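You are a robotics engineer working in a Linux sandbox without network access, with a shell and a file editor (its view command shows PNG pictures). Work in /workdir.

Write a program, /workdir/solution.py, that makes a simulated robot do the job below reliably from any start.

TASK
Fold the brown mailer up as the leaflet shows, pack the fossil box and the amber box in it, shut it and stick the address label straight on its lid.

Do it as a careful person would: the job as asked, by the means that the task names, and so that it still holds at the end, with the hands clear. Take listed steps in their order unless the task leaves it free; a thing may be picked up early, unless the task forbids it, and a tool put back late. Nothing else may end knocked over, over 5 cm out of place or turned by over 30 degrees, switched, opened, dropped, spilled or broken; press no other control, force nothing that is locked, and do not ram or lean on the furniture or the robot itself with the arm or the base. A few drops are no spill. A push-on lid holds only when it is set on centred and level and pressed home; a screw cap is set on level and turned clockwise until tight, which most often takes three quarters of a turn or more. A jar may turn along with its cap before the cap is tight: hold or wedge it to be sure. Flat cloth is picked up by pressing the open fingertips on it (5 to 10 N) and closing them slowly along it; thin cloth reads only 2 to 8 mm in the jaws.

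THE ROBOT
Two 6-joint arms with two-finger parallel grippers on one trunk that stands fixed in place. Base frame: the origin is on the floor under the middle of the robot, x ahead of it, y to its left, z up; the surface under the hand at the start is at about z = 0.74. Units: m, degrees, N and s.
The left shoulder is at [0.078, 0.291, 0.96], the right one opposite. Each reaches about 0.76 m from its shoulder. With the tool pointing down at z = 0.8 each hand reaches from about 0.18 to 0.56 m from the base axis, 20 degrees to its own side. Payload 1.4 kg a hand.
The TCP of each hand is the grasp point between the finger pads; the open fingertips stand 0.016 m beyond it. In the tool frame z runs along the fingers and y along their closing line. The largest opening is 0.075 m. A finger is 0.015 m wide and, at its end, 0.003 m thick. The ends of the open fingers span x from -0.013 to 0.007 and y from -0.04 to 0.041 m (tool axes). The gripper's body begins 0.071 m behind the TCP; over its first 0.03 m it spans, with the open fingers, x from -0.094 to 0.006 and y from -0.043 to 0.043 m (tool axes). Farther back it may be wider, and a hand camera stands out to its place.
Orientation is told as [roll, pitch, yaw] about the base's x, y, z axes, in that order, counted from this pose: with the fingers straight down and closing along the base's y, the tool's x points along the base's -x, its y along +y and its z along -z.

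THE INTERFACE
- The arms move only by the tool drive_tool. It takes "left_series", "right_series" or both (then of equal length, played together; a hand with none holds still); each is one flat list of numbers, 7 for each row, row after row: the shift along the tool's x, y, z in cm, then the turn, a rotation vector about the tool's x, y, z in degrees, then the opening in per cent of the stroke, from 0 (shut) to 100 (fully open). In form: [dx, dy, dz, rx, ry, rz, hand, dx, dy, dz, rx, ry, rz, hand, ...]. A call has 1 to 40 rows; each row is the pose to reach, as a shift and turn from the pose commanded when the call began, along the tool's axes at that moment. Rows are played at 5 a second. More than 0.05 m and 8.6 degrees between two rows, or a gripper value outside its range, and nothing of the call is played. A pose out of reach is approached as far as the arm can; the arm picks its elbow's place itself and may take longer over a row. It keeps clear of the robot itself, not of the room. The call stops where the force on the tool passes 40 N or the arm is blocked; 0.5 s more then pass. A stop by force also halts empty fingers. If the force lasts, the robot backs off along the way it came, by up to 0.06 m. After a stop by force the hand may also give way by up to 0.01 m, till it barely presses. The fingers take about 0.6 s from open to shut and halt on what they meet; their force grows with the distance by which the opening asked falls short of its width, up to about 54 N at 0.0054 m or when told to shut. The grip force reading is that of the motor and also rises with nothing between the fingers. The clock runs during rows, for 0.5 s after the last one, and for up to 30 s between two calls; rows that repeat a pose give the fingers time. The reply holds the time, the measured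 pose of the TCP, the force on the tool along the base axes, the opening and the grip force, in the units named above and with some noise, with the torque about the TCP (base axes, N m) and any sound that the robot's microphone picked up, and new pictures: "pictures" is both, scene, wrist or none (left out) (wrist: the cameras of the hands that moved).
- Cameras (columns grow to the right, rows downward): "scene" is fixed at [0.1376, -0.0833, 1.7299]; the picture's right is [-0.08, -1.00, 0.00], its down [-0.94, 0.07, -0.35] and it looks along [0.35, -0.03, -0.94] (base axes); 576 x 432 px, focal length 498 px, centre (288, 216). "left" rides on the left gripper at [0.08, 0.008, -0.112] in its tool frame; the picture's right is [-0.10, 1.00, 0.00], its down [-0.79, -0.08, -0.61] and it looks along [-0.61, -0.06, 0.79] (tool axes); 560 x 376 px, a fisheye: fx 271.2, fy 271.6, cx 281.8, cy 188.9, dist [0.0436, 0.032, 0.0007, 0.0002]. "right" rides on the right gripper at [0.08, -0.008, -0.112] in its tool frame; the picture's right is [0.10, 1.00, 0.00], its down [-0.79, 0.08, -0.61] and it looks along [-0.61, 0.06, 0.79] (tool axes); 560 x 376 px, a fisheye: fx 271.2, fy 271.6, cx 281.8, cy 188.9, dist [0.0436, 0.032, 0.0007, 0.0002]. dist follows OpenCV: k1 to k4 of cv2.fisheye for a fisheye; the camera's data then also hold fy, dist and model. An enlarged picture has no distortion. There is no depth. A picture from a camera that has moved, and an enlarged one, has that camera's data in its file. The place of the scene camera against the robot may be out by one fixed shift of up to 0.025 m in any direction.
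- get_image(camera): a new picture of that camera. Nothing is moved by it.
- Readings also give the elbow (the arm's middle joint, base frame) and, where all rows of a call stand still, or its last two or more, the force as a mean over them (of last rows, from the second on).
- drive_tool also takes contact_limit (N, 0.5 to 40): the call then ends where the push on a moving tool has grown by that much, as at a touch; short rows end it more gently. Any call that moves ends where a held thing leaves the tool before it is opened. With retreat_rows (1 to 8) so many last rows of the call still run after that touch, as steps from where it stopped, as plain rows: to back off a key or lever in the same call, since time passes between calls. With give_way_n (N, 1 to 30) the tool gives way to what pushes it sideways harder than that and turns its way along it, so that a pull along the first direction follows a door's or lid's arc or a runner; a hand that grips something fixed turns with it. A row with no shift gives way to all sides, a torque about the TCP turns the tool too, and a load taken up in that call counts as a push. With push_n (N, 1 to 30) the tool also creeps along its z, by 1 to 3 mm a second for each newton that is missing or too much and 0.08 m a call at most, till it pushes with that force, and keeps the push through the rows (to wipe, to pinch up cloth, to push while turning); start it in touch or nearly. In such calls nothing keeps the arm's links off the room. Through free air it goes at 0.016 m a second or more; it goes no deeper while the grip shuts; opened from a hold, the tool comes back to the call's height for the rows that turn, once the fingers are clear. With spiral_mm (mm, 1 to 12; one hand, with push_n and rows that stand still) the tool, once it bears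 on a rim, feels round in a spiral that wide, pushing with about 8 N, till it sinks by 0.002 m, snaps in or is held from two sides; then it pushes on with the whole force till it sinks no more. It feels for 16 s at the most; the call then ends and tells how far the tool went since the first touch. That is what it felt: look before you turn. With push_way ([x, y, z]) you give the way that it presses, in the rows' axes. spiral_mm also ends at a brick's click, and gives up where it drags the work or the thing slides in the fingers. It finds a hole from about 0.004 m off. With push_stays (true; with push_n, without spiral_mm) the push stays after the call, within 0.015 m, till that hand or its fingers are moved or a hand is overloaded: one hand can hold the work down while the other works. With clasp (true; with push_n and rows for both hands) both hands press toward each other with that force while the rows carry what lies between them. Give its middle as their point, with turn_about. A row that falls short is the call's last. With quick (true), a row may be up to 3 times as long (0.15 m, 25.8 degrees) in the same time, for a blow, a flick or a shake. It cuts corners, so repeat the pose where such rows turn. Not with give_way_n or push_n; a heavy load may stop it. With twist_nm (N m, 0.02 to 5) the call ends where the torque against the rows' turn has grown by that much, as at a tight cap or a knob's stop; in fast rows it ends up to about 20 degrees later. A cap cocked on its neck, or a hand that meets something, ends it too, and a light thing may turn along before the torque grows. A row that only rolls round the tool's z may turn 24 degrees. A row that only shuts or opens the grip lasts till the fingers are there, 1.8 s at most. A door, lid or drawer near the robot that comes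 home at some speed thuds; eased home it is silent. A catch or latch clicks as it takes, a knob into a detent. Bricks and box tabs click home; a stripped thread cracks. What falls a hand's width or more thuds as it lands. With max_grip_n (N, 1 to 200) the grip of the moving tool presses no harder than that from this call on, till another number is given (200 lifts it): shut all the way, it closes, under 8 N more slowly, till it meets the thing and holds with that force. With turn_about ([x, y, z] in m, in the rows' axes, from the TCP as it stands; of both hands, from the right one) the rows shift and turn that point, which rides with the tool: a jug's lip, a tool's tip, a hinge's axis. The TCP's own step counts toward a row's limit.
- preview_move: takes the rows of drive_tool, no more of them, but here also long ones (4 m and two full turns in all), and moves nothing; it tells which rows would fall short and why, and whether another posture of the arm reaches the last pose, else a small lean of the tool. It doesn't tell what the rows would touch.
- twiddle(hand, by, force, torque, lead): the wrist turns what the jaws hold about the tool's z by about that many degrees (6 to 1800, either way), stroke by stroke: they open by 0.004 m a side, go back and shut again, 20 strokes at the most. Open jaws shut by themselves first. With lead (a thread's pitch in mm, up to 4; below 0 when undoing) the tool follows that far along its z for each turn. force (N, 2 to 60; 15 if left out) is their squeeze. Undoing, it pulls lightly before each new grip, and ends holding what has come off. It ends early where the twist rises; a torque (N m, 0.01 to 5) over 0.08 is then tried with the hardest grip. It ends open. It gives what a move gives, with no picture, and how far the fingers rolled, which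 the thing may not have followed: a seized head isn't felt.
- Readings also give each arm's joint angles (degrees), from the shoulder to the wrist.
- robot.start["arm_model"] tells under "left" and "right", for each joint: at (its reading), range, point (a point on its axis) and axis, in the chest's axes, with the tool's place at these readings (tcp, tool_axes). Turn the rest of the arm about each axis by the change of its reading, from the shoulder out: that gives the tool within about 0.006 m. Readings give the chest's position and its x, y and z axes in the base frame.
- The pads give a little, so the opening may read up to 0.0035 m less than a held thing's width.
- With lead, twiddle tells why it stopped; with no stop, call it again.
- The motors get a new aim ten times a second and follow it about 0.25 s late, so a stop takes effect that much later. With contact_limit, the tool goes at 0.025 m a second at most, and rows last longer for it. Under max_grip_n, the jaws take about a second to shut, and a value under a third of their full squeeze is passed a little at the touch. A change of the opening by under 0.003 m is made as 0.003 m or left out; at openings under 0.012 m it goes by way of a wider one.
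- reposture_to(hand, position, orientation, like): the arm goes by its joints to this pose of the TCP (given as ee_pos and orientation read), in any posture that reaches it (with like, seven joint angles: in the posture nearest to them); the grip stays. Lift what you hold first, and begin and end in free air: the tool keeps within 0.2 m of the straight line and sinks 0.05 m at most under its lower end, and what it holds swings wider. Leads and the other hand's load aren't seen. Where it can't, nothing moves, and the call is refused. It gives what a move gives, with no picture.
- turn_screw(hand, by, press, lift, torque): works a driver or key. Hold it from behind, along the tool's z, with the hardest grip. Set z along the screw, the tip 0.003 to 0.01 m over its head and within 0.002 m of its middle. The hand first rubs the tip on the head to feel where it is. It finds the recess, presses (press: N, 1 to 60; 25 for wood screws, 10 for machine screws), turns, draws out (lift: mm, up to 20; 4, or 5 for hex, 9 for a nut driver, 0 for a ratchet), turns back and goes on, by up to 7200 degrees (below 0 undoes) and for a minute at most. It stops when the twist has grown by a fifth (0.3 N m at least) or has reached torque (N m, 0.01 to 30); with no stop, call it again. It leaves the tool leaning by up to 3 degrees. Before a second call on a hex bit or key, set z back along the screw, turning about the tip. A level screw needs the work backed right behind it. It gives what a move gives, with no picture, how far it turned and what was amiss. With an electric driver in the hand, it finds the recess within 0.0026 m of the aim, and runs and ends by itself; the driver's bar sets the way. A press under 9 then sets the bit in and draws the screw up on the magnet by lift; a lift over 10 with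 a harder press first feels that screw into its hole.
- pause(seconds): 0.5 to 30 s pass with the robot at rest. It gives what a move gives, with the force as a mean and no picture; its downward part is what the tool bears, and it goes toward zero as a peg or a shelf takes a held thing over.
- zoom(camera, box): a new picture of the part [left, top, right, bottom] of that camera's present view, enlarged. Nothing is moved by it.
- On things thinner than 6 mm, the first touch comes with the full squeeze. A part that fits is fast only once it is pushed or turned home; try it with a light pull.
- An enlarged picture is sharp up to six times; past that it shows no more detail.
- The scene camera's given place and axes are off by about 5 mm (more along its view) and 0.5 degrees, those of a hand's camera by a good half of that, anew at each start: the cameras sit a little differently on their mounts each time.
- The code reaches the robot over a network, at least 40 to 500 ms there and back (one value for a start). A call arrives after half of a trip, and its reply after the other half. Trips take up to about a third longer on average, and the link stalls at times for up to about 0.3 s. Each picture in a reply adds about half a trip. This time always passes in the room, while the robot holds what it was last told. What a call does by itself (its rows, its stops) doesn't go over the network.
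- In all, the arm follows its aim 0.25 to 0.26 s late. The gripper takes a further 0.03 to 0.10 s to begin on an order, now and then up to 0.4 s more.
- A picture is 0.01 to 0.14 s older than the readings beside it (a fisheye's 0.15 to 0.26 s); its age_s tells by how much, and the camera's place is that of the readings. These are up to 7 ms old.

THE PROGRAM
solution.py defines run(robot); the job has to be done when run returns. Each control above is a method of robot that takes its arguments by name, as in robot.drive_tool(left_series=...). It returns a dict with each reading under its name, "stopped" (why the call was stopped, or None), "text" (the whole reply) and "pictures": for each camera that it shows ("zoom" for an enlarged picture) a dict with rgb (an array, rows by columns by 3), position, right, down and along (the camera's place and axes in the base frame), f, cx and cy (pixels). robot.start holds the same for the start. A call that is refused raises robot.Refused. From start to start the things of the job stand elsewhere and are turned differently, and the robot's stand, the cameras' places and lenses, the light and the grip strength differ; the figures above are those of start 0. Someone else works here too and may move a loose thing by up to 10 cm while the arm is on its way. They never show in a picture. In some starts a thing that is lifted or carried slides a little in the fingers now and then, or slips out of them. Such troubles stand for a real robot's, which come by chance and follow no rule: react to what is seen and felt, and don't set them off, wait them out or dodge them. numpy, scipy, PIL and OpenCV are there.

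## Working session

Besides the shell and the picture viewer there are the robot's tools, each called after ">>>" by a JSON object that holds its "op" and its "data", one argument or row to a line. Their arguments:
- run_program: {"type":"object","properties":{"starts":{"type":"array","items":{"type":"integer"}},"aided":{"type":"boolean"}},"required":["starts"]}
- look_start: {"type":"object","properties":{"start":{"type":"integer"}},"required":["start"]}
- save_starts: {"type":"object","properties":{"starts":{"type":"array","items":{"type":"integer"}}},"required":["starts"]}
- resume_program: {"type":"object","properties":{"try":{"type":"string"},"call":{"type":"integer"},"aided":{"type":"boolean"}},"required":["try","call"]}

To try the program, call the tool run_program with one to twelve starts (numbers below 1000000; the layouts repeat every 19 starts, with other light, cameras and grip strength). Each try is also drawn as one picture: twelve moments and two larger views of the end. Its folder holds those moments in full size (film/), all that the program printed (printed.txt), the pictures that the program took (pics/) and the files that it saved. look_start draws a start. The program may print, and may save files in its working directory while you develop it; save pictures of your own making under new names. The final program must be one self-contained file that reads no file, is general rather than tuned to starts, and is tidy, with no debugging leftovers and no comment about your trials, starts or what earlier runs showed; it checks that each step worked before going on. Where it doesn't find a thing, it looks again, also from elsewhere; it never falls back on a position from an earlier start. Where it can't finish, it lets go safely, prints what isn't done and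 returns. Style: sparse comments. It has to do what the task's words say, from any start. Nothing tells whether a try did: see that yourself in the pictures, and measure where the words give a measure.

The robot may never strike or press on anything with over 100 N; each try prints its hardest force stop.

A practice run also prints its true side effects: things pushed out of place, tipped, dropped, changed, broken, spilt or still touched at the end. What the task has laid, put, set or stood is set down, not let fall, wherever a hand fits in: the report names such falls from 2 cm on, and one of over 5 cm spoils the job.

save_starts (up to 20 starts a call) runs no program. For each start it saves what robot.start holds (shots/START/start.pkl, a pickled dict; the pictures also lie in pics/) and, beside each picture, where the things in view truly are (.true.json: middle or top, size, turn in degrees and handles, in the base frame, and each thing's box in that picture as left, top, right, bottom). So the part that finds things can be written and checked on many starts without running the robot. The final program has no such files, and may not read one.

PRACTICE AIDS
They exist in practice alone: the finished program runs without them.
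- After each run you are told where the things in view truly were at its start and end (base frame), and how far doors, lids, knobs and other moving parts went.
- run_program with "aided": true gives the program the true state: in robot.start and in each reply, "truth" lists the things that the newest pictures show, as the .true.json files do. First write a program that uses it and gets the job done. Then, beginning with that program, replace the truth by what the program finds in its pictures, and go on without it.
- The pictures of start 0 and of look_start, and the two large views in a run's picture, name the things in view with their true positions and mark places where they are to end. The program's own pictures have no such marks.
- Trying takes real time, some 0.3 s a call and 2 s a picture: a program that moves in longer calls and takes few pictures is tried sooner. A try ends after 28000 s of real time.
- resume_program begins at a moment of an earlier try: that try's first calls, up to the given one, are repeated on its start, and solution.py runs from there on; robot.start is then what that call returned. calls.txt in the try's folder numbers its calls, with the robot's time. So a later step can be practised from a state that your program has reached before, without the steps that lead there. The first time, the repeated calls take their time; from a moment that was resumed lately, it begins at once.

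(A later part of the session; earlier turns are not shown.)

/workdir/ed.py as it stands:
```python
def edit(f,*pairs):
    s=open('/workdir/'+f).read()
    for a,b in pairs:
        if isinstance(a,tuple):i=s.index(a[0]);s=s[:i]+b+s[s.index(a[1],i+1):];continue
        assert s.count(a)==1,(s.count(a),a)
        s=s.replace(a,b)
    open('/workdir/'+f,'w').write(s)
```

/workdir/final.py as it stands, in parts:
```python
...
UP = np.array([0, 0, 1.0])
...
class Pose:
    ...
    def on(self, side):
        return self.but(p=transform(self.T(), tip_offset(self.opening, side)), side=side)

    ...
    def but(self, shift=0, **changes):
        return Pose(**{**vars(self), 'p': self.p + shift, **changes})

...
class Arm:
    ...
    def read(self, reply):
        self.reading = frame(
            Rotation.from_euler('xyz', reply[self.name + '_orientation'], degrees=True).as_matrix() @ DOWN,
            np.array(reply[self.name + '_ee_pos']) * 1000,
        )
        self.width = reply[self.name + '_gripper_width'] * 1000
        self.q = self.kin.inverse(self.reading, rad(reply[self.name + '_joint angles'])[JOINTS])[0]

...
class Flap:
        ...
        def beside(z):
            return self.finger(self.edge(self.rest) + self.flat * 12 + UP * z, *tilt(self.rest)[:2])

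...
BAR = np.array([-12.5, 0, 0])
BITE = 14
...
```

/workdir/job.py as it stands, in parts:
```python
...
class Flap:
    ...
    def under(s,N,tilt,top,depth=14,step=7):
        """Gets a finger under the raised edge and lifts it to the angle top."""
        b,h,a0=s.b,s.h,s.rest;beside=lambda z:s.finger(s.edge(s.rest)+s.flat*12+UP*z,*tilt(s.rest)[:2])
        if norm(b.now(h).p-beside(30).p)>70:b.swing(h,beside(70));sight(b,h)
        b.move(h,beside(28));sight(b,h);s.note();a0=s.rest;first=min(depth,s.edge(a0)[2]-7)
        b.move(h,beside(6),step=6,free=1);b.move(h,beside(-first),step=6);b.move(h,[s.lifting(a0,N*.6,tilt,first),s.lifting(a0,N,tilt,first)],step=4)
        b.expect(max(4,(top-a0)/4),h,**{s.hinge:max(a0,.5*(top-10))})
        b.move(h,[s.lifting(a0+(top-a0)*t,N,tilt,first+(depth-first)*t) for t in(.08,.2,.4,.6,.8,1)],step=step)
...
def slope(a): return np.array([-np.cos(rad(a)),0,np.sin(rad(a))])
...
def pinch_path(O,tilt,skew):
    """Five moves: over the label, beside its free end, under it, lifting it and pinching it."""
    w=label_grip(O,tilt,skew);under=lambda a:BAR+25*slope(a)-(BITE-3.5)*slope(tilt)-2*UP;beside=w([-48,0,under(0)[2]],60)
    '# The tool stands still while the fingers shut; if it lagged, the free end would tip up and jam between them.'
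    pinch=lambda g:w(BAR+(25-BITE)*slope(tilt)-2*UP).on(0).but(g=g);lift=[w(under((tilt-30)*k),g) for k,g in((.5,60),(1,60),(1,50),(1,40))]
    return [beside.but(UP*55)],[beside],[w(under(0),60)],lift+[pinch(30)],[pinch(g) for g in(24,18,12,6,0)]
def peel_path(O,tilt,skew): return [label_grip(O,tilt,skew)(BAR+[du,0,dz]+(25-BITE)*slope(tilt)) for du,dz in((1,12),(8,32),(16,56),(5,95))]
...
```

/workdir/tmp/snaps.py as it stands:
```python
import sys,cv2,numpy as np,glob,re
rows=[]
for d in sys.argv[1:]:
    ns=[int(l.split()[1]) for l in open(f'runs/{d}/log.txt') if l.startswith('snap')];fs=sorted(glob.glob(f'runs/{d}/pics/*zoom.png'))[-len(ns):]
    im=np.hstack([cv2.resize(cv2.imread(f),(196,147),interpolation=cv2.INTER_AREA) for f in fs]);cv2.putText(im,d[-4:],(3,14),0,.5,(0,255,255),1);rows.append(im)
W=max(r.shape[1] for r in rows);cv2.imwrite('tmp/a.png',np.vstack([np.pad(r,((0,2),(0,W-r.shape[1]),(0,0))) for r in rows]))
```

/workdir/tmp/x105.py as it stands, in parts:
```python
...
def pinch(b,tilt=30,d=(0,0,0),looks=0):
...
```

>>> {"op": "run_program", "data": {
  "starts": [2061,2028,2014,2015,2018,2020,2022],
  "aided": true
}}

```text
start 2061: the program ran to its end; ended at 55 s after 35 calls; force stops 0; side effects: none; picture: runs/114_start2061/film.png
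truly, at the start (base frame, m): brown mailer middle [0.462, 0.128, 0.741], turned -85.0 degrees; fossil box middle [0.604, 0.326, 0.753], turned -169.0 degrees; brown mailer inside top [0.466, 0.129, 0.743], turned -85.0 degrees; amber box middle [0.586, 0.42, 0.753], turned -169.0 degrees; address label middle [0.502, -0.253, 0.815], turned -50.0 degrees; brown mailer right front ear middle [0.388, 0.016, 0.741], turned to -0.0 degrees (shut 90.0, open 0.0); brown mailer front wall middle [0.379, 0.122, 0.741], turned to 0.0 degrees (shut 90.0, open 0.0); brown mailer right wall top middle [0.474, -0.019, 0.741], turned to 0.0 degrees (shut 90.0, open 0.0); brown mailer right outer wall middle [0.471, 0.013, 0.741], turned to -0.0 degrees (shut 90.0, open 0.0); brown mailer right inner wall middle [0.476, -0.052, 0.741], turned to 0.0 degrees (shut 90.0, open 0.0); brown mailer left front ear middle [0.371, 0.228, 0.741], turned to -0.0 degrees (shut 90.0, open 0.0); brown mailer right back ear middle [0.552, 0.029, 0.741], turned to 0.0 degrees (shut 90.0, open 0.0); label feeder middle [0.537, -0.224, 0.777], turned -50.0 degrees; brown mailer back wall middle [0.545, 0.135, 0.741], turned to -0.0 degrees (shut 90.0, open 0.0); brown mailer left inner wall middle [0.447, 0.308, 0.741], turned to 0.0 degrees (shut 90.0, open 0.0); brown mailer left outer wall middle [0.452, 0.244, 0.741], turned to -0.0 degrees (shut 90.0, open 0.0)
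truly, at the end (base frame, m): brown mailer middle [0.462, 0.128, 0.741], turned -85.0 degrees; fossil box middle [0.604, 0.326, 0.753], turned -169.0 degrees; brown mailer inside top [0.466, 0.129, 0.743], turned -85.0 degrees; amber box middle [0.586, 0.42, 0.753], turned -169.0 degrees; address label middle [0.502, -0.253, 0.815], turned -50.0 degrees; label feeder middle [0.537, -0.224, 0.777], turned -50.0 degrees; brown mailer right inner wall middle [0.476, -0.052, 0.741], turned to 0.0 degrees (shut 90.0, open 0.0); brown mailer right wall top middle [0.474, -0.019, 0.741], turned to 0.0 degrees (shut 90.0, open 0.0); yellow t-shirt middle [0.706, -0.475, 0.785], its own corners (two of the hem, then the upper outer ends) [[0.704, -0.538, 0.747], [0.701, -0.486, 0.746], [0.802, -0.419, 0.746], [0.623, -0.524, 0.746]], the middle of its top edge [0.73, -0.422, 0.761], 16% lying open; brown mailer right outer wall middle [0.471, 0.013, 0.741], turned to -0.0 degrees (shut 90.0, open 0.0); washing trug middle [0.71, -0.477, 0.775], turned -90.0 degrees; brown mailer right front ear middle [0.388, 0.016, 0.741], turned to -0.0 degrees (shut 90.0, open 0.0); brown mailer right back ear middle [0.552, 0.029, 0.741], turned to 0.0 degrees (shut 90.0, open 0.0); brown mailer left inner wall middle [0.447, 0.308, 0.741], turned to 0.0 degrees (shut 90.0, open 0.0); brown mailer right lid wing middle [0.635, 0.046, 0.741], turned to 0.0 degrees (shut 90.0, open 0.0); brown mailer left front ear middle [0.371, 0.228, 0.741], turned to -0.0 degrees (shut 90.0, open 0.0)
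truly, parts that move: brown mailer right front ear turns from 90 (shut) to 0 (open) degrees: -0 at the start, -0 to -0 on the way, -0 at the end; brown mailer front wall turns from 90 (shut) to 0 (open) degrees: 0 at the start, 0 to 0 on the way, 0 at the end; brown mailer right wall top turns from 90 (shut) to 0 (open) degrees: 0 at the start, 0 to 0 on the way, 0 at the end; brown mailer right outer wall turns from 90 (shut) to 0 (open) degrees: -0 at the start, -0 to -0 on the way, -0 at the end; brown mailer right inner wall turns from 90 (shut) to 0 (open) degrees: 0 at the start, 0 to 0 on the way, 0 at the end; brown mailer left front ear turns from 90 (shut) to 0 (open) degrees: -0 at the start, -0 to -0 on the way, -0 at the end; brown mailer right back ear turns from 90 (shut) to 0 (open) degrees: 0 at the start, 0 to 0 on the way, 0 at the end; brown mailer back wall turns from 90 (shut) to 0 (open) degrees: -0 at the start, -0 to -0 on the way, -0 at the end

start 2028: the program ran to its end; ended at 48 s after 35 calls; force stops 0; side effects: swap label is still touched; picture: runs/114_start2028/film.png
truly, at the start (base frame, m): brown mailer middle [0.35, -0.08, 0.741], turned -81.0 degrees; fossil box middle [0.437, 0.269, 0.753], turned -97.0 degrees; brown mailer inside top [0.354, -0.08, 0.743], turned -81.0 degrees; amber box middle [0.341, 0.281, 0.753], turned -97.0 degrees; address label middle [0.481, -0.313, 0.815], turned -114.0 degrees; brown mailer left inner wall middle [0.321, 0.098, 0.741], turned to 0.0 degrees (shut 90.0, open 0.0); brown mailer left wall top middle [0.327, 0.066, 0.741], turned to 0.0 degrees (shut 90.0, open 0.0); brown mailer left outer wall middle [0.332, 0.034, 0.741], turned to -0.0 degrees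 (shut 90.0, open 0.0); brown mailer left front ear middle [0.252, 0.012, 0.741], turned to -0.0 degrees (shut 90.0, open 0.0); brown mailer front wall middle [0.268, -0.093, 0.741], turned to 0.0 degrees (shut 90.0, open 0.0); brown mailer left back ear middle [0.414, 0.038, 0.741], turned to 0.0 degrees (shut 90.0, open 0.0); swap tray middle [0.389, 0.275, 0.746], turned -97.0 degrees; brown mailer right front ear middle [0.286, -0.198, 0.741], turned to -0.0 degrees (shut 90.0, open 0.0); brown mailer left lid wing middle [0.499, 0.041, 0.741], turned to 0.0 degrees (shut 90.0, open 0.0); brown mailer right outer wall middle [0.368, -0.194, 0.741], turned to -0.0 degrees (shut 90.0, open 0.0); brown mailer back wall middle [0.433, -0.067, 0.741], turned to -0.0 degrees (shut 90.0, open 0.0)
truly, at the end (base frame, m): brown mailer middle [0.35, -0.08, 0.741], turned -81.0 degrees; fossil box middle [0.437, 0.269, 0.753], turned -97.0 degrees; brown mailer inside top [0.354, -0.08, 0.743], turned -81.0 degrees; amber box middle [0.341, 0.281, 0.753], turned -97.0 degrees; address label middle [0.484, -0.313, 0.908], turned -114.0 degrees; label feeder middle [0.522, -0.332, 0.777], turned -114.0 degrees; brown mailer right inner wall middle [0.378, -0.259, 0.741], turned to 0.0 degrees (shut 90.0, open 0.0); brown mailer right wall top middle [0.373, -0.227, 0.741], turned to 0.0 degrees (shut 90.0, open 0.0); brown mailer right back ear middle [0.448, -0.172, 0.741], turned to 0.0 degrees (shut 90.0, open 0.0); brown mailer right outer wall middle [0.368, -0.194, 0.741], turned to -0.0 degrees (shut 90.0, open 0.0); brown mailer right lid wing middle [0.529, -0.149, 0.741], turned to 0.0 degrees (shut 90.0, open 0.0); brown mailer right front ear middle [0.286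, -0.198, 0.741], turned to -0.0 degrees (shut 90.0, open 0.0); brown mailer back wall middle [0.433, -0.067, 0.741], turned to -0.0 degrees (shut 90.0, open 0.0); brown mailer lid middle [0.513, -0.054, 0.741], turned to -0.0 degrees (shut 90.0, open 0.0); brown mailer front wall middle [0.268, -0.093, 0.741], turned to 0.0 degrees (shut 90.0, open 0.0); brown mailer tuck flap middle [0.59, -0.042, 0.741], turned to -0.0 degrees (shut 90.0, open 0.0)
truly, parts that move: brown mailer left inner wall turns from 90 (shut) to 0 (open) degrees: 0 at the start, 0 to 0 on the way, 0 at the end; brown mailer left wall top turns from 90 (shut) to 0 (open) degrees: 0 at the start, 0 to 0 on the way, 0 at the end; brown mailer left outer wall turns from 90 (shut) to 0 (open) degrees: -0 at the start, -0 to -0 on the way, -0 at the end; brown mailer left front ear turns from 90 (shut) to 0 (open) degrees: -0 at the start, -0 to -0 on the way, -0 at the end; brown mailer front wall turns from 90 (shut) to 0 (open) degrees: 0 at the start, 0 to 0 on the way, 0 at the end; brown mailer left back ear turns from 90 (shut) to 0 (open) degrees: 0 at the start, 0 to 0 on the way, 0 at the end; brown mailer right front ear turns from 90 (shut) to 0 (open) degrees: -0 at the start, -0 to -0 on the way, -0 at the end; brown mailer left lid wing turns from 90 (shut) to 0 (open) degrees: 0 at the start, 0 to 0 on the way, 0 at the end

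start 2014: the program ran to its end; ended at 60 s after 35 calls; force stops 0; side effects: swap label is still touched; picture: runs/114_start2014/film.png
truly, at the start (base frame, m): brown mailer middle [0.432, -0.033, 0.741], turned -110.0 degrees; fossil box middle [0.532, 0.252, 0.753], turned -103.0 degrees; brown mailer inside top [0.436, -0.034, 0.743], turned -110.0 degrees; amber box middle [0.438, 0.273, 0.753], turned -103.0 degrees; address label middle [0.471, -0.367, 0.815], turned -55.0 degrees; brown mailer right front ear middle [0.319, -0.105, 0.741], turned to -0.0 degrees (shut 90.0, open 0.0); brown mailer left front ear middle [0.39, 0.095, 0.741], turned to -0.0 degrees (shut 90.0, open 0.0); brown mailer front wall middle [0.354, -0.005, 0.741], turned to 0.0 degrees (shut 90.0, open 0.0); brown mailer right outer wall middle [0.394, -0.141, 0.741], turned to -0.0 degrees (shut 90.0, open 0.0); brown mailer right wall top middle [0.383, -0.172, 0.741], turned to 0.0 degrees (shut 90.0, open 0.0); brown mailer right inner wall middle [0.372, -0.203, 0.741], turned to 0.0 degrees (shut 90.0, open 0.0); brown mailer left outer wall middle [0.471, 0.076, 0.741], turned to -0.0 degrees (shut 90.0, open 0.0); brown mailer left wall top middle [0.482, 0.107, 0.741], turned to 0.0 degrees (shut 90.0, open 0.0); brown mailer left inner wall middle [0.493, 0.138, 0.741], turned to 0.0 degrees (shut 90.0, open 0.0); brown mailer right back ear middle [0.474, -0.16, 0.741], turned to 0.0 degrees (shut 90.0, open 0.0); swap tray middle [0.485, 0.262, 0.746], turned -103.0 degrees
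truly, at the end (base frame, m): brown mailer middle [0.432, -0.033, 0.741], turned -110.0 degrees; fossil box middle [0.532, 0.252, 0.753], turned -103.0 degrees; brown mailer inside top [0.436, -0.034, 0.743], turned -110.0 degrees; amber box middle [0.438, 0.273, 0.753], turned -103.0 degrees; address label middle [0.478, -0.365, 0.899], turned -56.0 degrees; label feeder middle [0.508, -0.341, 0.777], turned -55.0 degrees; brown mailer right inner wall middle [0.372, -0.203, 0.741], turned to 0.0 degrees (shut 90.0, open 0.0); brown mailer right wall top middle [0.383, -0.172, 0.741], turned to 0.0 degrees (shut 90.0, open 0.0); brown mailer right back ear middle [0.474, -0.16, 0.741], turned to 0.0 degrees (shut 90.0, open 0.0); brown mailer right lid wing middle [0.557, -0.179, 0.741], turned to 0.0 degrees (shut 90.0, open 0.0); brown mailer right outer wall middle [0.394, -0.141, 0.741], turned to -0.0 degrees (shut 90.0, open 0.0); yellow t-shirt middle [0.656, -0.575, 0.785], its own corners (two of the hem, then the upper outer ends) [[0.654, -0.638, 0.747], [0.651, -0.586, 0.746], [0.752, -0.519, 0.746], [0.573, -0.624, 0.746]], the middle of its top edge [0.68, -0.522, 0.761], 16% lying open; washing trug middle [0.66, -0.577, 0.775], turned -90.0 degrees; brown mailer right front ear middle [0.319, -0.105, 0.741], turned to -0.0 degrees (shut 90.0, open 0.0); brown mailer lid middle [0.588, -0.088, 0.741], turned to -0.0 degrees (shut 90.0, open 0.0); brown mailer back wall middle [0.511, -0.061, 0.741], turned to -0.0 degrees (shut 90.0, open 0.0)
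truly, parts that move: brown mailer right front ear turns from 90 (shut) to 0 (open) degrees: -0 at the start, -0 to -0 on the way, -0 at the end; brown mailer left front ear turns from 90 (shut) to 0 (open) degrees: -0 at the start, -0 to -0 on the way, -0 at the end; brown mailer front wall turns from 90 (shut) to 0 (open) degrees: 0 at the start, 0 to 0 on the way, 0 at the end; brown mailer right outer wall turns from 90 (shut) to 0 (open) degrees: -0 at the start, -0 to -0 on the way, -0 at the end; brown mailer right wall top turns from 90 (shut) to 0 (open) degrees: 0 at the start, 0 to 0 on the way, 0 at the end; brown mailer right inner wall turns from 90 (shut) to 0 (open) degrees: 0 at the start, 0 to 0 on the way, 0 at the end; brown mailer left outer wall turns from 90 (shut) to 0 (open) degrees: -0 at the start, -0 to -0 on the way, -0 at the end; brown mailer left wall top turns from 90 (shut) to 0 (open) degrees: 0 at the start, 0 to 0 on the way, 0 at the end

start 2015: the program ran to its end; ended at 67 s after 35 calls; force stops 0; side effects: swap label is still touched; picture: runs/114_start2015/film.png
truly, at the start (base frame, m): brown mailer middle [0.402, 0.004, 0.741], turned -125.0 degrees; fossil box middle [0.434, 0.348, 0.753], turned 109.0 degrees; brown mailer inside top [0.405, 0.002, 0.743], turned -125.0 degrees; amber box middle [0.525, 0.379, 0.753], turned 109.0 degrees; address label middle [0.468, -0.306, 0.815], turned -56.0 degrees; brown mailer right front ear middle [0.274, -0.035, 0.741], turned to -0.0 degrees (shut 90.0, open 0.0); brown mailer right wall top middle [0.317, -0.117, 0.741], turned to 0.0 degrees (shut 90.0, open 0.0); brown mailer right inner wall middle [0.298, -0.143, 0.741], turned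 to 0.0 degrees (shut 90.0, open 0.0); brown mailer right outer wall middle [0.336, -0.09, 0.741], turned to -0.0 degrees (shut 90.0, open 0.0); brown mailer left front ear middle [0.396, 0.139, 0.741], turned to -0.0 degrees (shut 90.0, open 0.0); swap tray middle [0.48, 0.363, 0.746], turned 109.0 degrees; brown mailer right back ear middle [0.408, -0.13, 0.741], turned to 0.0 degrees (shut 90.0, open 0.0); brown mailer left inner wall middle [0.506, 0.152, 0.741], turned to 0.0 degrees (shut 90.0, open 0.0); brown mailer front wall middle [0.334, 0.052, 0.741], turned to 0.0 degrees (shut 90.0, open 0.0); brown mailer left wall top middle [0.487, 0.126, 0.741], turned to 0.0 degrees (shut 90.0, open 0.0); brown mailer left outer wall middle [0.469, 0.099, 0.741], turned to -0.0 degrees (shut 90.0, open 0.0)
truly, at the end (base frame, m): brown mailer middle [0.402, 0.004, 0.741], turned -125.0 degrees; fossil box middle [0.434, 0.348, 0.753], turned 109.0 degrees; brown mailer inside top [0.405, 0.002, 0.743], turned -125.0 degrees; amber box middle [0.525, 0.379, 0.753], turned 109.0 degrees; address label middle [0.463, -0.309, 0.907], turned -57.0 degrees; label feeder middle [0.506, -0.281, 0.777], turned -56.0 degrees; brown mailer right lid wing middle [0.482, -0.17, 0.741], turned to 0.0 degrees (shut 90.0, open 0.0); brown mailer right back ear middle [0.408, -0.13, 0.741], turned to 0.0 degrees (shut 90.0, open 0.0); brown mailer right inner wall middle [0.298, -0.143, 0.741], turned to 0.0 degrees (shut 90.0, open 0.0); yellow t-shirt middle [0.656, -0.475, 0.785], its own corners (two of the hem, then the upper outer ends) [[0.654, -0.538, 0.747], [0.651, -0.486, 0.746], [0.752, -0.419, 0.746], [0.573, -0.524, 0.746]], the middle of its top edge [0.68,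 -0.422, 0.761], 16% lying open; brown mailer right wall top middle [0.317, -0.117, 0.741], turned to 0.0 degrees (shut 90.0, open 0.0); brown mailer tuck flap middle [0.601, -0.136, 0.741], turned to -0.0 degrees (shut 90.0, open 0.0); brown mailer lid middle [0.537, -0.091, 0.741], turned to -0.0 degrees (shut 90.0, open 0.0); washing trug middle [0.66, -0.477, 0.775], turned -90.0 degrees; brown mailer right outer wall middle [0.336, -0.09, 0.741], turned to -0.0 degrees (shut 90.0, open 0.0); brown mailer back wall middle [0.47, -0.044, 0.741], turned to -0.0 degrees (shut 90.0, open 0.0)
truly, parts that move: brown mailer right front ear turns from 90 (shut) to 0 (open) degrees: -0 at the start, -0 to -0 on the way, -0 at the end; brown mailer right wall top turns from 90 (shut) to 0 (open) degrees: 0 at the start, 0 to 0 on the way, 0 at the end; brown mailer right inner wall turns from 90 (shut) to 0 (open) degrees: 0 at the start, 0 to 0 on the way, 0 at the end; brown mailer right outer wall turns from 90 (shut) to 0 (open) degrees: -0 at the start, -0 to -0 on the way, -0 at the end; brown mailer left front ear turns from 90 (shut) to 0 (open) degrees: -0 at the start, -0 to -0 on the way, -0 at the end; brown mailer right back ear turns from 90 (shut) to 0 (open) degrees: 0 at the start, 0 to 0 on the way, 0 at the end; brown mailer left inner wall turns from 90 (shut) to 0 (open) degrees: 0 at the start, 0 to 0 on the way, 0 at the end; brown mailer front wall turns from 90 (shut) to 0 (open) degrees: 0 at the start, 0 to 0 on the way, 0 at the end

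start 2018: the program ran to its end; ended at 49 s after 35 calls; force stops 0; side effects: swap label is still touched; picture: runs/114_start2018/film.png
truly, at the start (base frame, m): brown mailer middle [0.25, 0.08, 0.741], turned -114.0 degrees; fossil box middle [0.328, 0.365, 0.753], turned 96.0 degrees; brown mailer inside top [0.254, 0.078, 0.743], turned -114.0 degrees; amber box middle [0.423, 0.376, 0.753], turned 96.0 degrees; address label middle [0.345, -0.302, 0.815], turned -98.0 degrees; brown mailer right back ear middle [0.281, -0.051, 0.741], turned to 0.0 degrees (shut 90.0, open 0.0); brown mailer right outer wall middle [0.203, -0.026, 0.741], turned to -0.0 degrees (shut 90.0, open 0.0); brown mailer right wall top middle [0.189, -0.056, 0.741], turned to 0.0 degrees (shut 90.0, open 0.0); brown mailer right lid wing middle [0.362, -0.076, 0.741], turned to 0.0 degrees (shut 90.0, open 0.0); brown mailer back wall middle [0.326, 0.045, 0.741], turned to -0.0 degrees (shut 90.0, open 0.0); brown mailer right inner wall middle [0.176, -0.085, 0.741], turned to 0.0 degrees (shut 90.0, open 0.0); brown mailer lid middle [0.401, 0.012, 0.741], turned to -0.0 degrees (shut 90.0, open 0.0); brown mailer right front ear middle [0.132, 0.017, 0.741], turned to -0.0 degrees (shut 90.0, open 0.0); brown mailer front wall middle [0.174, 0.114, 0.741], turned to 0.0 degrees (shut 90.0, open 0.0); swap tray middle [0.375, 0.37, 0.746], turned 96.0 degrees; brown mailer tuck flap middle [0.472, -0.02, 0.741], turned to -0.0 degrees (shut 90.0, open 0.0)
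truly, at the end (base frame, m): brown mailer middle [0.25, 0.08, 0.741], turned -114.0 degrees; fossil box middle [0.328, 0.365, 0.753], turned 96.0 degrees; brown mailer inside top [0.254, 0.078, 0.743], turned -114.0 degrees; amber box middle [0.423, 0.376, 0.753], turned 96.0 degrees; address label middle [0.34, -0.3, 0.901], turned -98.0 degrees; label feeder middle [0.39, -0.308, 0.777], turned -98.0 degrees; brown mailer right lid wing middle [0.362, -0.076, 0.741], turned to 0.0 degrees (shut 90.0, open 0.0); brown mailer right back ear middle [0.281, -0.051, 0.741], turned to 0.0 degrees (shut 90.0, open 0.0); yellow t-shirt middle [0.556, -0.475, 0.785], its own corners (two of the hem, then the upper outer ends) [[0.554, -0.538, 0.747], [0.551, -0.486, 0.746], [0.652, -0.419, 0.746], [0.473, -0.524, 0.746]], the middle of its top edge [0.58, -0.422, 0.761], 16% lying open; brown mailer right inner wall middle [0.176, -0.085, 0.741], turned to 0.0 degrees (shut 90.0, open 0.0); washing trug middle [0.56, -0.477, 0.775], turned -90.0 degrees; brown mailer right wall top middle [0.189, -0.056, 0.741], turned to 0.0 degrees (shut 90.0, open 0.0); swap tray middle [0.375, 0.37, 0.746], turned 96.0 degrees; brown mailer right outer wall middle [0.203, -0.026, 0.741], turned to -0.0 degrees (shut 90.0, open 0.0); brown mailer tuck flap middle [0.472, -0.02, 0.741], turned to -0.0 degrees (shut 90.0, open 0.0); brown mailer lid middle [0.401, 0.012, 0.741], turned to -0.0 degrees (shut 90.0, open 0.0)
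truly, parts that move: brown mailer right back ear turns from 90 (shut) to 0 (open) degrees: 0 at the start, 0 to 0 on the way, 0 at the end; brown mailer right outer wall turns from 90 (shut) to 0 (open) degrees: -0 at the start, -0 to -0 on the way, -0 at the end; brown mailer right wall top turns from 90 (shut) to 0 (open) degrees: 0 at the start, 0 to 0 on the way, 0 at the end; brown mailer right lid wing turns from 90 (shut) to 0 (open) degrees: 0 at the start, 0 to 0 on the way, 0 at the end; brown mailer back wall turns from 90 (shut) to 0 (open) degrees: -0 at the start, -0 to -0 on the way, -0 at the end; brown mailer right inner wall turns from 90 (shut) to 0 (open) degrees: 0 at the start, 0 to 0 on the way, 0 at the end; brown mailer lid turns from 90 (shut) to 0 (open) degrees: -0 at the start, -0 to -0 on the way, -0 at the end; brown mailer right front ear turns from 90 (shut) to 0 (open) degrees: -0 at the start, -0 to -0 on the way, -0 at the end

start 2020: the program ran to its end; ended at 60 s after 35 calls; force stops 0; side effects: swap label is still touched; picture: runs/114_start2020/film.png
truly, at the start (base frame, m): brown mailer middle [0.313, 0.094, 0.741], turned -62.0 degrees; fossil box middle [0.307, 0.371, 0.753], turned 81.0 degrees; brown mailer inside top [0.316, 0.096, 0.743], turned -62.0 degrees; amber box middle [0.402, 0.355, 0.753], turned 81.0 degrees; address label middle [0.344, -0.268, 0.815], turned -69.0 degrees; brown mailer right front ear middle [0.291, -0.038, 0.741], turned to -0.0 degrees (shut 90.0, open 0.0); brown mailer front wall middle [0.239, 0.055, 0.741], turned to 0.0 degrees (shut 90.0, open 0.0); brown mailer right outer wall middle [0.367, -0.008, 0.741], turned to -0.0 degrees (shut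 90.0, open 0.0); brown mailer right wall top middle [0.383, -0.037, 0.741], turned to 0.0 degrees (shut 90.0, open 0.0); brown mailer right inner wall middle [0.398, -0.065, 0.741], turned to 0.0 degrees (shut 90.0, open 0.0); brown mailer right back ear middle [0.435, 0.04, 0.741], turned to 0.0 degrees (shut 90.0, open 0.0); brown mailer left front ear middle [0.19, 0.149, 0.741], turned to -0.0 degrees (shut 90.0, open 0.0); brown mailer left inner wall middle [0.227, 0.253, 0.741], turned to 0.0 degrees (shut 90.0, open 0.0); brown mailer back wall middle [0.386, 0.134, 0.741], turned to -0.0 degrees (shut 90.0, open 0.0); brown mailer left wall top middle [0.242, 0.225, 0.741], turned to 0.0 degrees (shut 90.0, open 0.0); brown mailer left back ear middle [0.335, 0.226, 0.741], turned to 0.0 degrees (shut 90.0, open 0.0)
truly, at the end (base frame, m): brown mailer middle [0.313, 0.094, 0.741], turned -62.0 degrees; fossil box middle [0.307, 0.371, 0.753], turned 81.0 degrees; brown mailer inside top [0.316, 0.096, 0.743], turned -62.0 degrees; amber box middle [0.402, 0.355, 0.753], turned 81.0 degrees; address label middle [0.34, -0.268, 0.901], turned -69.0 degrees; label feeder middle [0.386, -0.252, 0.777], turned -69.0 degrees; brown mailer right inner wall middle [0.398, -0.065, 0.741], turned to 0.0 degrees (shut 90.0, open 0.0); brown mailer right front ear middle [0.291, -0.038, 0.741], turned to -0.0 degrees (shut 90.0, open 0.0); brown mailer right wall top middle [0.383, -0.037, 0.741], turned to 0.0 degrees (shut 90.0, open 0.0); swap tray middle [0.354, 0.363, 0.746], turned 81.0 degrees; brown mailer right outer wall middle [0.367, -0.008, 0.741], turned to -0.0 degrees (shut 90.0, open 0.0); yellow t-shirt middle [0.556, -0.475, 0.785], its own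 corners (two of the hem, then the upper outer ends) [[0.554, -0.538, 0.747], [0.551, -0.486, 0.746], [0.652, -0.419, 0.746], [0.473, -0.524, 0.746]], the middle of its top edge [0.58, -0.422, 0.761], 16% lying open; washing trug middle [0.56, -0.477, 0.775], turned -90.0 degrees; brown mailer left inner wall middle [0.227, 0.253, 0.741], turned to 0.0 degrees (shut 90.0, open 0.0); brown mailer right back ear middle [0.435, 0.04, 0.741], turned to 0.0 degrees (shut 90.0, open 0.0); brown mailer front wall middle [0.239, 0.055, 0.741], turned to 0.0 degrees (shut 90.0, open 0.0)
truly, parts that move: brown mailer right front ear turns from 90 (shut) to 0 (open) degrees: -0 at the start, -0 to -0 on the way, -0 at the end; brown mailer front wall turns from 90 (shut) to 0 (open) degrees: 0 at the start, 0 to 0 on the way, 0 at the end; brown mailer right outer wall turns from 90 (shut) to 0 (open) degrees: -0 at the start, -0 to -0 on the way, -0 at the end; brown mailer right wall top turns from 90 (shut) to 0 (open) degrees: 0 at the start, 0 to 0 on the way, 0 at the end; brown mailer right inner wall turns from 90 (shut) to 0 (open) degrees: 0 at the start, 0 to 0 on the way, 0 at the end; brown mailer right back ear turns from 90 (shut) to 0 (open) degrees: 0 at the start, 0 to 0 on the way, 0 at the end; brown mailer left front ear turns from 90 (shut) to 0 (open) degrees: -0 at the start, -0 to -0 on the way, -0 at the end; brown mailer left inner wall turns from 90 (shut) to 0 (open) degrees: 0 at the start, 0 to 0 on the way, 0 at the end

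start 2022: the program ran to its end; ended at 59 s after 38 calls; force stops 0; side effects: swap label is still touched; picture: runs/114_start2022/film.png
truly, at the start (base frame, m): brown mailer middle [0.336, -0.003, 0.741], turned -83.0 degrees; fossil box middle [0.473, 0.338, 0.753], turned 25.0 degrees; brown mailer inside top [0.34, -0.003, 0.743], turned -83.0 degrees; amber box middle [0.513, 0.251, 0.753], turned 25.0 degrees; address label middle [0.447, -0.294, 0.815], turned -124.0 degrees; brown mailer right front ear middle [0.268, -0.119, 0.741], turned to -0.0 degrees (shut 90.0, open 0.0); brown mailer front wall middle [0.254, -0.013, 0.741], turned to 0.0 degrees (shut 90.0, open 0.0); brown mailer right outer wall middle [0.35, -0.118, 0.741], turned to -0.0 degrees (shut 90.0, open 0.0); brown mailer right wall top middle [0.354, -0.151, 0.741], turned to 0.0 degrees (shut 90.0, open 0.0); brown mailer right inner wall middle [0.358, -0.183, 0.741], turned to 0.0 degrees (shut 90.0, open 0.0); brown mailer right back ear middle [0.431, -0.099, 0.741], turned to 0.0 degrees (shut 90.0, open 0.0); brown mailer left front ear middle [0.242, 0.092, 0.741], turned to -0.0 degrees (shut 90.0, open 0.0); brown mailer back wall middle [0.419, 0.007, 0.741], turned to -0.0 degrees (shut 90.0, open 0.0); brown mailer left outer wall middle [0.322, 0.111, 0.741], turned to -0.0 degrees (shut 90.0, open 0.0); brown mailer left wall top middle [0.318, 0.144, 0.741], turned to 0.0 degrees (shut 90.0, open 0.0); brown mailer left back ear middle [0.405, 0.112, 0.741], turned to 0.0 degrees (shut 90.0, open 0.0)
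truly, at the end (base frame, m): brown mailer middle [0.336, -0.003, 0.741], turned -83.0 degrees; fossil box middle [0.473, 0.338, 0.753], turned 25.0 degrees; brown mailer inside top [0.34, -0.003, 0.743], turned -83.0 degrees; amber box middle [0.513, 0.251, 0.753], turned 25.0 degrees; address label middle [0.45, -0.294, 0.903], turned -124.0 degrees; label feeder middle [0.484, -0.319, 0.777], turned -124.0 degrees; brown mailer right inner wall middle [0.358, -0.183, 0.741], turned to 0.0 degrees (shut 90.0, open 0.0); brown mailer right wall top middle [0.354, -0.151, 0.741], turned to 0.0 degrees (shut 90.0, open 0.0); brown mailer right outer wall middle [0.35, -0.118, 0.741], turned to -0.0 degrees (shut 90.0, open 0.0); brown mailer right back ear middle [0.431, -0.099, 0.741], turned to 0.0 degrees (shut 90.0, open 0.0); brown mailer right front ear middle [0.268, -0.119, 0.741], turned to -0.0 degrees (shut 90.0, open 0.0); brown mailer right lid wing middle [0.513, -0.078, 0.741], turned to 0.0 degrees (shut 90.0, open 0.0); yellow t-shirt middle [0.606, -0.525, 0.785], its own corners (two of the hem, then the upper outer ends) [[0.604, -0.588, 0.747], [0.601, -0.536, 0.746], [0.702, -0.469, 0.746], [0.523, -0.574, 0.746]], the middle of its top edge [0.63, -0.472, 0.761], 16% lying open; brown mailer back wall middle [0.419, 0.007, 0.741], turned to -0.0 degrees (shut 90.0, open 0.0); washing trug middle [0.61, -0.527, 0.775], turned -90.0 degrees; brown mailer lid middle [0.501, 0.017, 0.741], turned to -0.0 degrees (shut 90.0, open 0.0)
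truly, parts that move: brown mailer right front ear turns from 90 (shut) to 0 (open) degrees: -0 at the start, -0 to -0 on the way, -0 at the end; brown mailer front wall turns from 90 (shut) to 0 (open) degrees: 0 at the start, 0 to 0 on the way, 0 at the end; brown mailer right outer wall turns from 90 (shut) to 0 (open) degrees: -0 at the start, -0 to -0 on the way, -0 at the end; brown mailer right wall top turns from 90 (shut) to 0 (open) degrees: 0 at the start, 0 to 0 on the way, 0 at the end; brown mailer right inner wall turns from 90 (shut) to 0 (open) degrees: 0 at the start, 0 to 0 on the way, 0 at the end; brown mailer right back ear turns from 90 (shut) to 0 (open) degrees: 0 at the start, 0 to 0 on the way, 0 at the end; brown mailer left front ear turns from 90 (shut) to 0 (open) degrees: -0 at the start, -0 to -0 on the way, -0 at the end; brown mailer back wall turns from 90 (shut) to 0 (open) degrees: -0 at the start, -0 to -0 on the way, -0 at the end
```

```bash
cd /workdir; S="2061 2028 2014 2015 2018 2020 2022"; sed -i 's/(196,147)/(280,210)/' tmp/snaps.py; python3 tmp/snaps.py $(for s in $S; do echo 114_start$s; done); for s in $S; do grep -E '^(snap|\* (layout|stop|END))' runs/114_start$s/log.txt | sed "s/  */ /g;s/{'yaw'://;s/snap [0-9]* //" | cut -c1-100 | tail -5; done
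```

```text
60 tip [-28.3 -0. 0.8] w 59.7 label [ 0.7 -3.9 -1. ]  -50.0, 'tilt': 0} 3
30 tip [-29. -0.6 -0.5] w 29.6 label [ 1.3 -3.9 -2. ]  -50.0, 'tilt': 0} 1
0 tip [-22.7 0.9 11.1] w 0.0 label [ 1.3 -3.9 0. ]  -50.0, 'tilt': 0} 0
0 tip [-17.4 -0.4 100.2] w 0.0 label [ 1.3 -3.9 0. ]  -50.0, 'tilt': 0} 1
* layout 9 d (0, 0, 8) tilt 30.0 0
60 tip [-25.3 -0.3 -5.8] w 59.9 label [-2.4 -5.8 2. ]  -114.0, 'tilt': 0} 2
30 tip [-23.7 1.4 -1.5] w 30.1 label [-4. -6.4 3. ]  -114.0, 'tilt': 0} 1
0 tip [-18.7 0.1 9.2] w 0.4 label [-0.9 -6.1 9. ]  -114.0, 'tilt': 10} 1
0 tip [-16.1 1.1 101. ] w 0.4 label [-1.3 -5.1 93. ]  -114.0, 'tilt': 34} 2
* layout 14 d (5, 0, 5) tilt 30.0 0
60 tip [-33.3 -3.5 -10.9] w 60.5 label [-3.1 -4.5 0. ]  -55.0, 'tilt': 0} 1
30 tip [-37.5 2.5 -14.9] w 30.5 label [-2.9 -4.2 0. ]  -55.0, 'tilt': 0} 1
0 tip [-27.2 2.8 7. ] w 0.0 label [-2.1 -4.7 6. ]  -55.0, 'tilt': 0} 3
0 tip [-17.5 1.3 99.1] w 0.0 label [ 4. -6.5 84. ]  -56.0, 'tilt': 34} 1
* layout 0 d (-6, 0, -4) tilt 30.0 0
60 tip [-20.3 -2.4 -7.6] w 60.2 label [ 5.3 -7. 1. ]  -56.0, 'tilt': 0} 2
30 tip [-24. -0.3 -13.6] w 30.4 label [ 4.8 -7.3 0. ]  -56.0, 'tilt': 0} 1
0 tip [-16. 0.8 1.4] w 0.3 label [ 6.2 -7. 7. ]  -56.0, 'tilt': 0} 1
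0 tip [-18.3 1.5 99.2] w 0.3 label [-1. -7. 92.]  -57.0, 'tilt': 34} 1
* layout 1 d (6, 0, -3) tilt 30.0 0
60 tip [-34.1 0.6 -15.3] w 59.7 label [14.4 3.9 0. ]  -98.0, 'tilt': 0} 3
30 tip [-31.1 -0.2 1. ] w 30.1 label [16.2 4.3 7. ]  -98.0, 'tilt': 8} 1
0 tip [-9.4 -1.1 10. ] w 0.3 label [29.3 4.3 12. ]  -98.0, 'tilt': 0} 2
0 tip [-10. -0.6 106.6] w 0.3 label [ 8.9 5.2 85. ]  -98.0, 'tilt': 76} 1
* layout 4 d (0, 0, -3) tilt 75.0 0
60 tip [-35.7 -0.1 -10.3] w 60.5 label [ 4.1 -4.4 0. ]  -69.0, 'tilt': 0} 3
30 tip [-25.5 -0.9 9.3] w 29.7 label [ 8.4 -4. 10. ]  -69.0, 'tilt': 0} 1
0 tip [-14. -1.6 12.1] w 0.3 label [14.4 -5.2 12. ]  -69.0, 'tilt': 1} 2
0 tip [ -9.6 -0.1 108.7] w 0.3 label [ 0.2 -3. 86. ]  -69.0, 'tilt': 76} 1
* layout 6 d (4, 0, 4) tilt 75.0 0
60 tip [-29.3 0.1 -7.9] w 59.7 label [10.3 11.8 0. ]  -124.0, 'tilt': 0} 1
30 tip [-31.1 0.2 -7.4] w 30.4 label [10.9 12. 0. ]  -124.0, 'tilt': 0} 1
0 tip [-18.7 -0. 8.9] w 0.4 label [17.6 12.9 8. ]  -125.0, 'tilt': 0} 3
0 tip [-15.9 0.2 105.2] w 0.4 label [13.4 13.7 88. ]  -124.0, 'tilt': 42} 2
* layout 8 d (0, 0, 0) tilt 36.0 20
```

View /workdir/tmp/a.png

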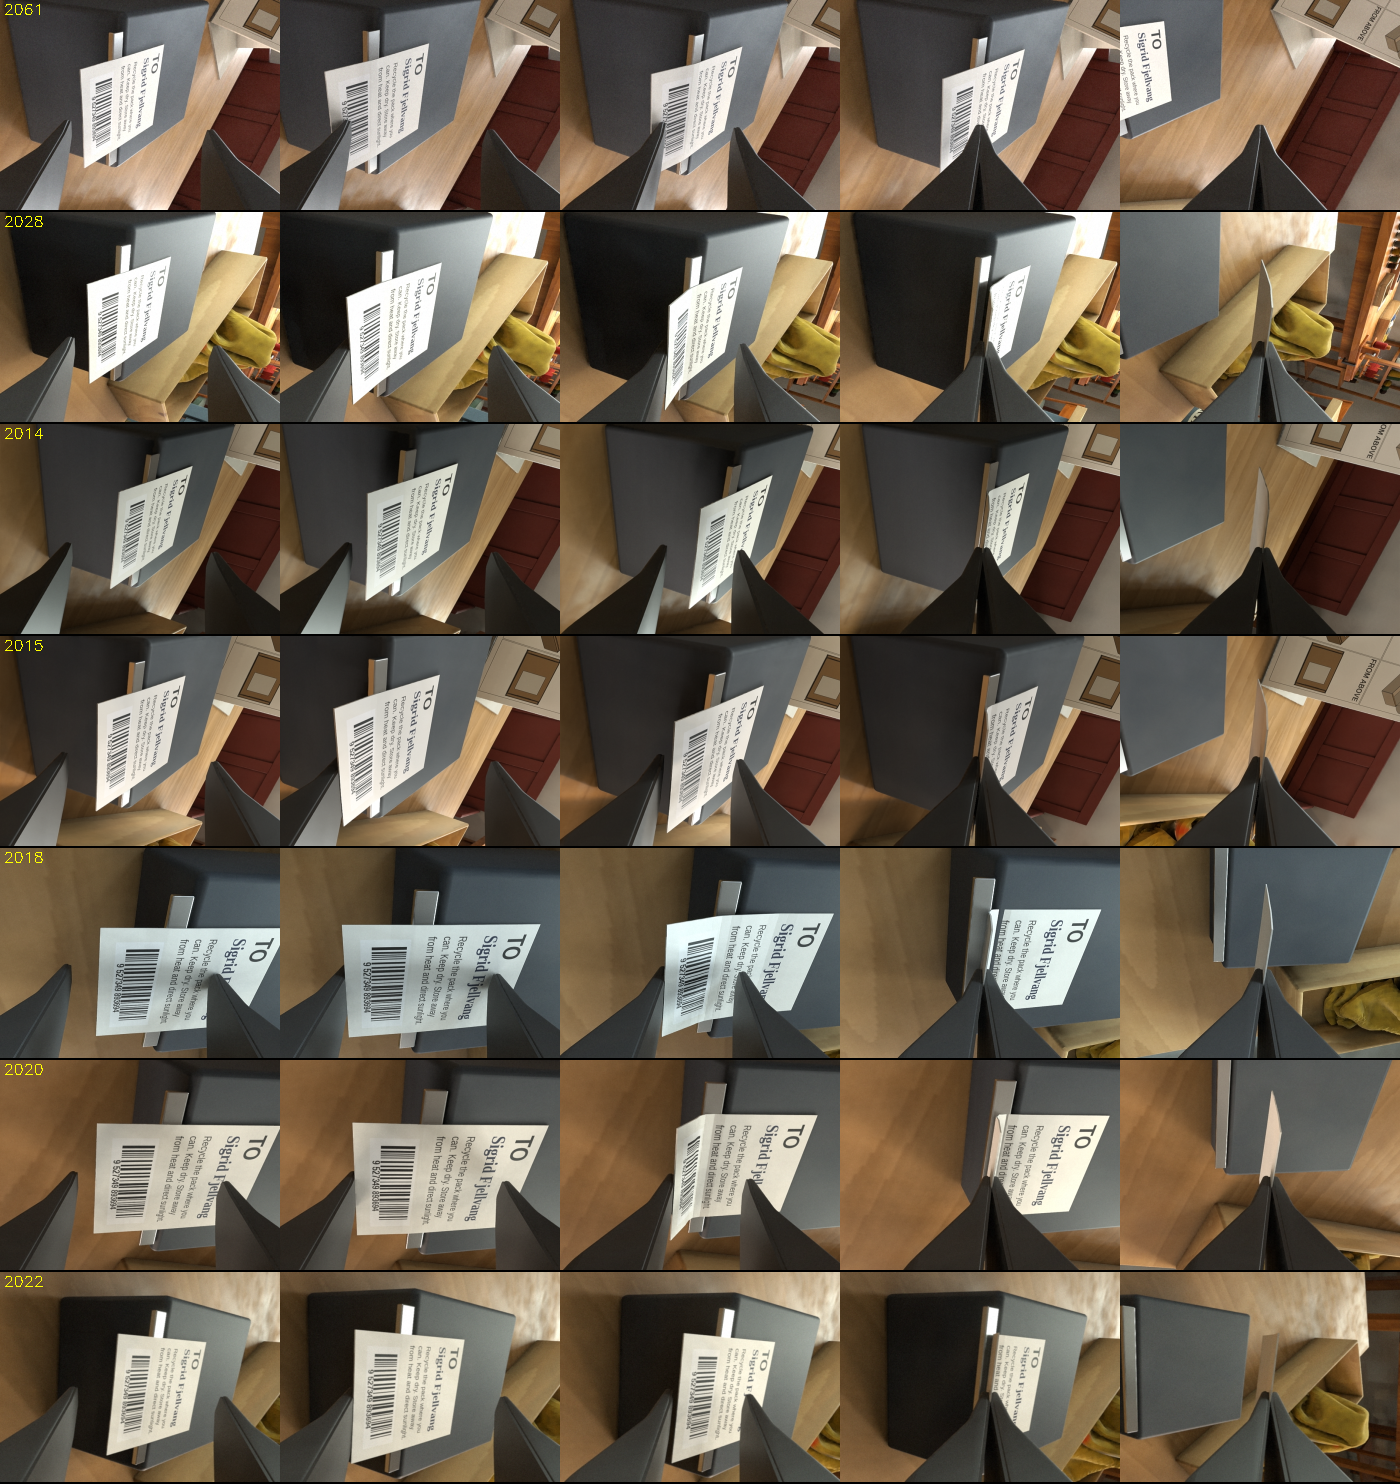

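```bash
cd /workdir; python3 - <<'E'
from ed import edit
edit('job.py',("""pinch=lambda g:w(BAR+(25-BITE)*slope(tilt)-2*UP).on(0).but(g=g);lift=[w(under((tilt-30)*k),g) for k,g in((.5,60),(1,60),(1,50),(1,40))]
    return [beside.but(UP*55)],[beside],[w(under(0),60)],lift+[pinch(30)],[pinch(g) for g in(24,18,12,6,0)]""",
"""pinch=[w(BAR+(25-BITE)*slope(tilt)-2*UP).on(0).but(g=g) for g in np.linspace(36-tilt/5,0,6)]
    lift=[w(under((tilt-30)*k),g) for k,g in((.6,60),(1.25,60),(1.25,50),(1.25,40),(1.25,30))]
    return [beside.but(UP*55)],[beside],[w(under(0),60)],lift+pinch[:1],pinch[1:]"""))
E
python3 fmt.py && cp final.py solution.py; grep -n -A62 '^def pinch_path' final.py; grep -n -A22 '^def label_lid' final.py; tail -18 final.py; grep -n -A12 '^def take_front' final.py; wc final.py; python3 -m pyflakes final.py 2>&1 | head
```

```text
lines 3079 long [2834] 
unknown set()
foreign keywords arms axis borderMode borderType box carrying cov default degrees earB earBL earBR earF holding indexing keepdims like max_grip_n mode order orientation position prepend rcond returnPoints return_index wing wingL wingR | short F R X Y p r
foreign attributes Refused add all any append argmax as_euler as_matrix as_rotvec astype copy count discard drive_tool findall from_euler from_matrix get get_image hand hinge items join max mean min moment panel pause pop random ravel reposture_to reshape rig round shape standard_normal start sum tolist transpose update values zoom
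never read set()
2826:def pinch_path(O, tilt, skew):
2827-    """Five moves: over the label, beside its free end, under it, lifting it and pinching it."""
2828-    grip = label_grip(O, tilt, skew)
2829-
2830-    def under(a):
2831-        return BAR + 25 * slope(a) - (BITE - 3.5) * slope(tilt) - 2 * UP
2832-
2833-    beside = grip([-48, 0, under(0)[2]], 60)
2834-    # The tool stands still while the fingers shut; if it lagged, the free end would tip up and jam between them.
2835-    pinch = [
2836-        grip(BAR + (25 - BITE) * slope(tilt) - 2 * UP).on(0).but(opening=opening)
2837-        for opening in np.linspace(36 - tilt / 5, 0, 6)
2838-    ]
2839-    lift = [
2840-        grip(under((tilt - 30) * k), opening)
2841-        for k, opening in ((0.6, 60), (1.25, 60), (1.25, 50), (1.25, 40), (1.25, 30))
2842-    ]
2843-    return [beside.but(UP * 55)], [beside], [grip(under(0), 60)], lift + pinch[:1], pinch[1:]
2844-
2845-
2846-def peel_path(O, tilt, skew):
2847-    return [
2848-        label_grip(O, tilt, skew)(BAR + [du, 0, dz] + (25 - BITE) * slope(tilt))
2849-        for du, dz in ((1, 12), (8, 32), (16, 56), (5, 95))
2850-    ]
2851-
2852-
2853-def take_label(rig):
2854-    """Gets a finger under the label's free end, pinches it and peels it off."""
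2855-    find(rig, LABEL)
2856-
2857-    def label():
2858-        return inv(rig.mailer) @ rig.place(LABEL)
2859-
2860-    def path(k):
2861-        return pinch_path(label(), tilt, rig.skew)[k]
2862-
2863-    def worth(how):
2864-        return (
2865-            ease(rig, RIGHT, sum(pinch_path(label(), *how), peel_path(label(), *how)), rig.obstacles[1:2])
2866-            - how[0] * 0.45 - how[1] * 0.5
2867-        )
2868-
2869-    tilt, rig.skew = max(product(range(30, 76, 9), (0, 10, 20, 30)), key=worth)
2870-    rig.swing(RIGHT, path(0), free=1)
2871-    for k in (1, 2):
2872-        sight(rig, RIGHT, LABEL)
2873-        rig.move(RIGHT, path(k), step=7, free=1)
2874-    rig.look(RIGHT, LABEL)
2875-    rig.move(RIGHT, path(3), step=4, hold=2, max_grip_n=200)
2876-    # From here on the label may stick to a finger, so it is peeled off even after a stop.
2877-    with suppress(Trouble):
2878-        rig.move(RIGHT, path(4), hold=3)
2879-    rig.carrying.add(RIGHT)
2880-    rig.move(RIGHT, peel_path(label(), tilt, rig.skew), step=10)
2881-
2882-
2883-def lay_label(rig, tilt=48):
2884-    """Lays the label down from its far end, holds it there, and draws the finger out from under it."""
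2885-    grip = label_grip(ADDRESS, tilt, rig.skew)
2886-
2887-    def at(far, middle, z=0):
2888-        return grip(
3033:def label_lid(rig):
3034-    def step():
3035-        if not rig.carrying:
3036-            settle(rig, [lay_label], enough=8)
3037-            take_label(rig)
3038-        lay_label(rig)
3039-
3040-    attempt(rig, 'sticking the label on', step, lambda: label_on_lid(rig))
3041-    offset = (inv(rig.mailer) @ rig.places[LABEL])[:2, 3]
3042-    hand = max(HAND, key=lambda hand: comfort_here(rig, with_hand(smooth_label, hand)))
3043-    attempt(rig, 'pressing the label down', lambda: smooth_label(rig, hand))
3044-    if (abs(offset) > (18, 50)).any():
3045-        raise Unfinished('the label overhangs the lid')
3046-
3047-
3048-STAGES = [
3049-    ('finding the things', survey_table), ('creasing the walls', crease_walls),
3050-    ('standing the back wall up', stand_back), ('standing the front wall up', stand_front),
3051-    ('folding the first side', first_side), ('folding the second side', second_side),
3052-    ('packing the boxes', pack_boxes), ('folding the wings and the tuck flap', fold_lid),
3053-    ('shutting the lid', shut_lid), ('sticking the label on', label_lid)
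3054-]
3055-
            pose = rig.put_back.moved(inv(rig.mailer))
            rig.swing(LEFT, [pose.but(UP * 80, opening=0), pose.but(opening=0), pose], hold=3)
    rig.carrying.clear()
    for hand in HAND:
        withdraw(rig, hand)


def run(robot):
    rig = Rig(robot)
    for k, (_, stage) in enumerate(STAGES):
        try:
            stage(rig)
        except Exception as reason:
            print(f'Gave up: {reason}.')
            print('Not done:', ', '.join(what for what, _ in STAGES[k:]))
            give_up(rig)
            return
    print('The mailer is folded, packed, shut and labelled.')
2172:def take_front(rig, hand):
2173-    """Pinches the standing front wall and holds the mailer down by it."""
2174-    if rig.holding.get(hand) == 'front':
2175-        return
2176-    let_go(rig, -hand)
2177-
2178-    def at(z, opening, F=0):
2179-        return hand_pose(hand, (-55, 47 + (z - 36) * 0.4, z), (-90, 35, 0), opening, 0, (0, 0, -F))
2180-
2181-    rig.swing(hand, [at(130, 44).but([-20, 0, 0]), at(85, 44)])
2182-    sight(rig, hand)
2183-    rig.move(hand, at(36, 44), step=12, free=1)
2184-    rig.move(hand, at(36, 0), hold=3, max_grip_n=200)
  3079  14428 114251 final.py
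python3.13: No module named pyflakes
```

```bash
cd /workdir; python3 - <<'E'
from ed import edit
edit('job.py',("The tool stands still while the fingers shut; if it lagged, the free end would tip up and jam between them.","The tool stands still while the fingers shut: were it to lag, the free end would tip up and jam."))
E
python3 fmt.py | head -2 && cp final.py solution.py; mkdir -p old/v115; cp vis.py core.py job.py final.py old/v115/; python3 -c "import ast;ast.parse(open('solution.py').read())"
```

```text
lines 3079 long [] 
unknown set()
```

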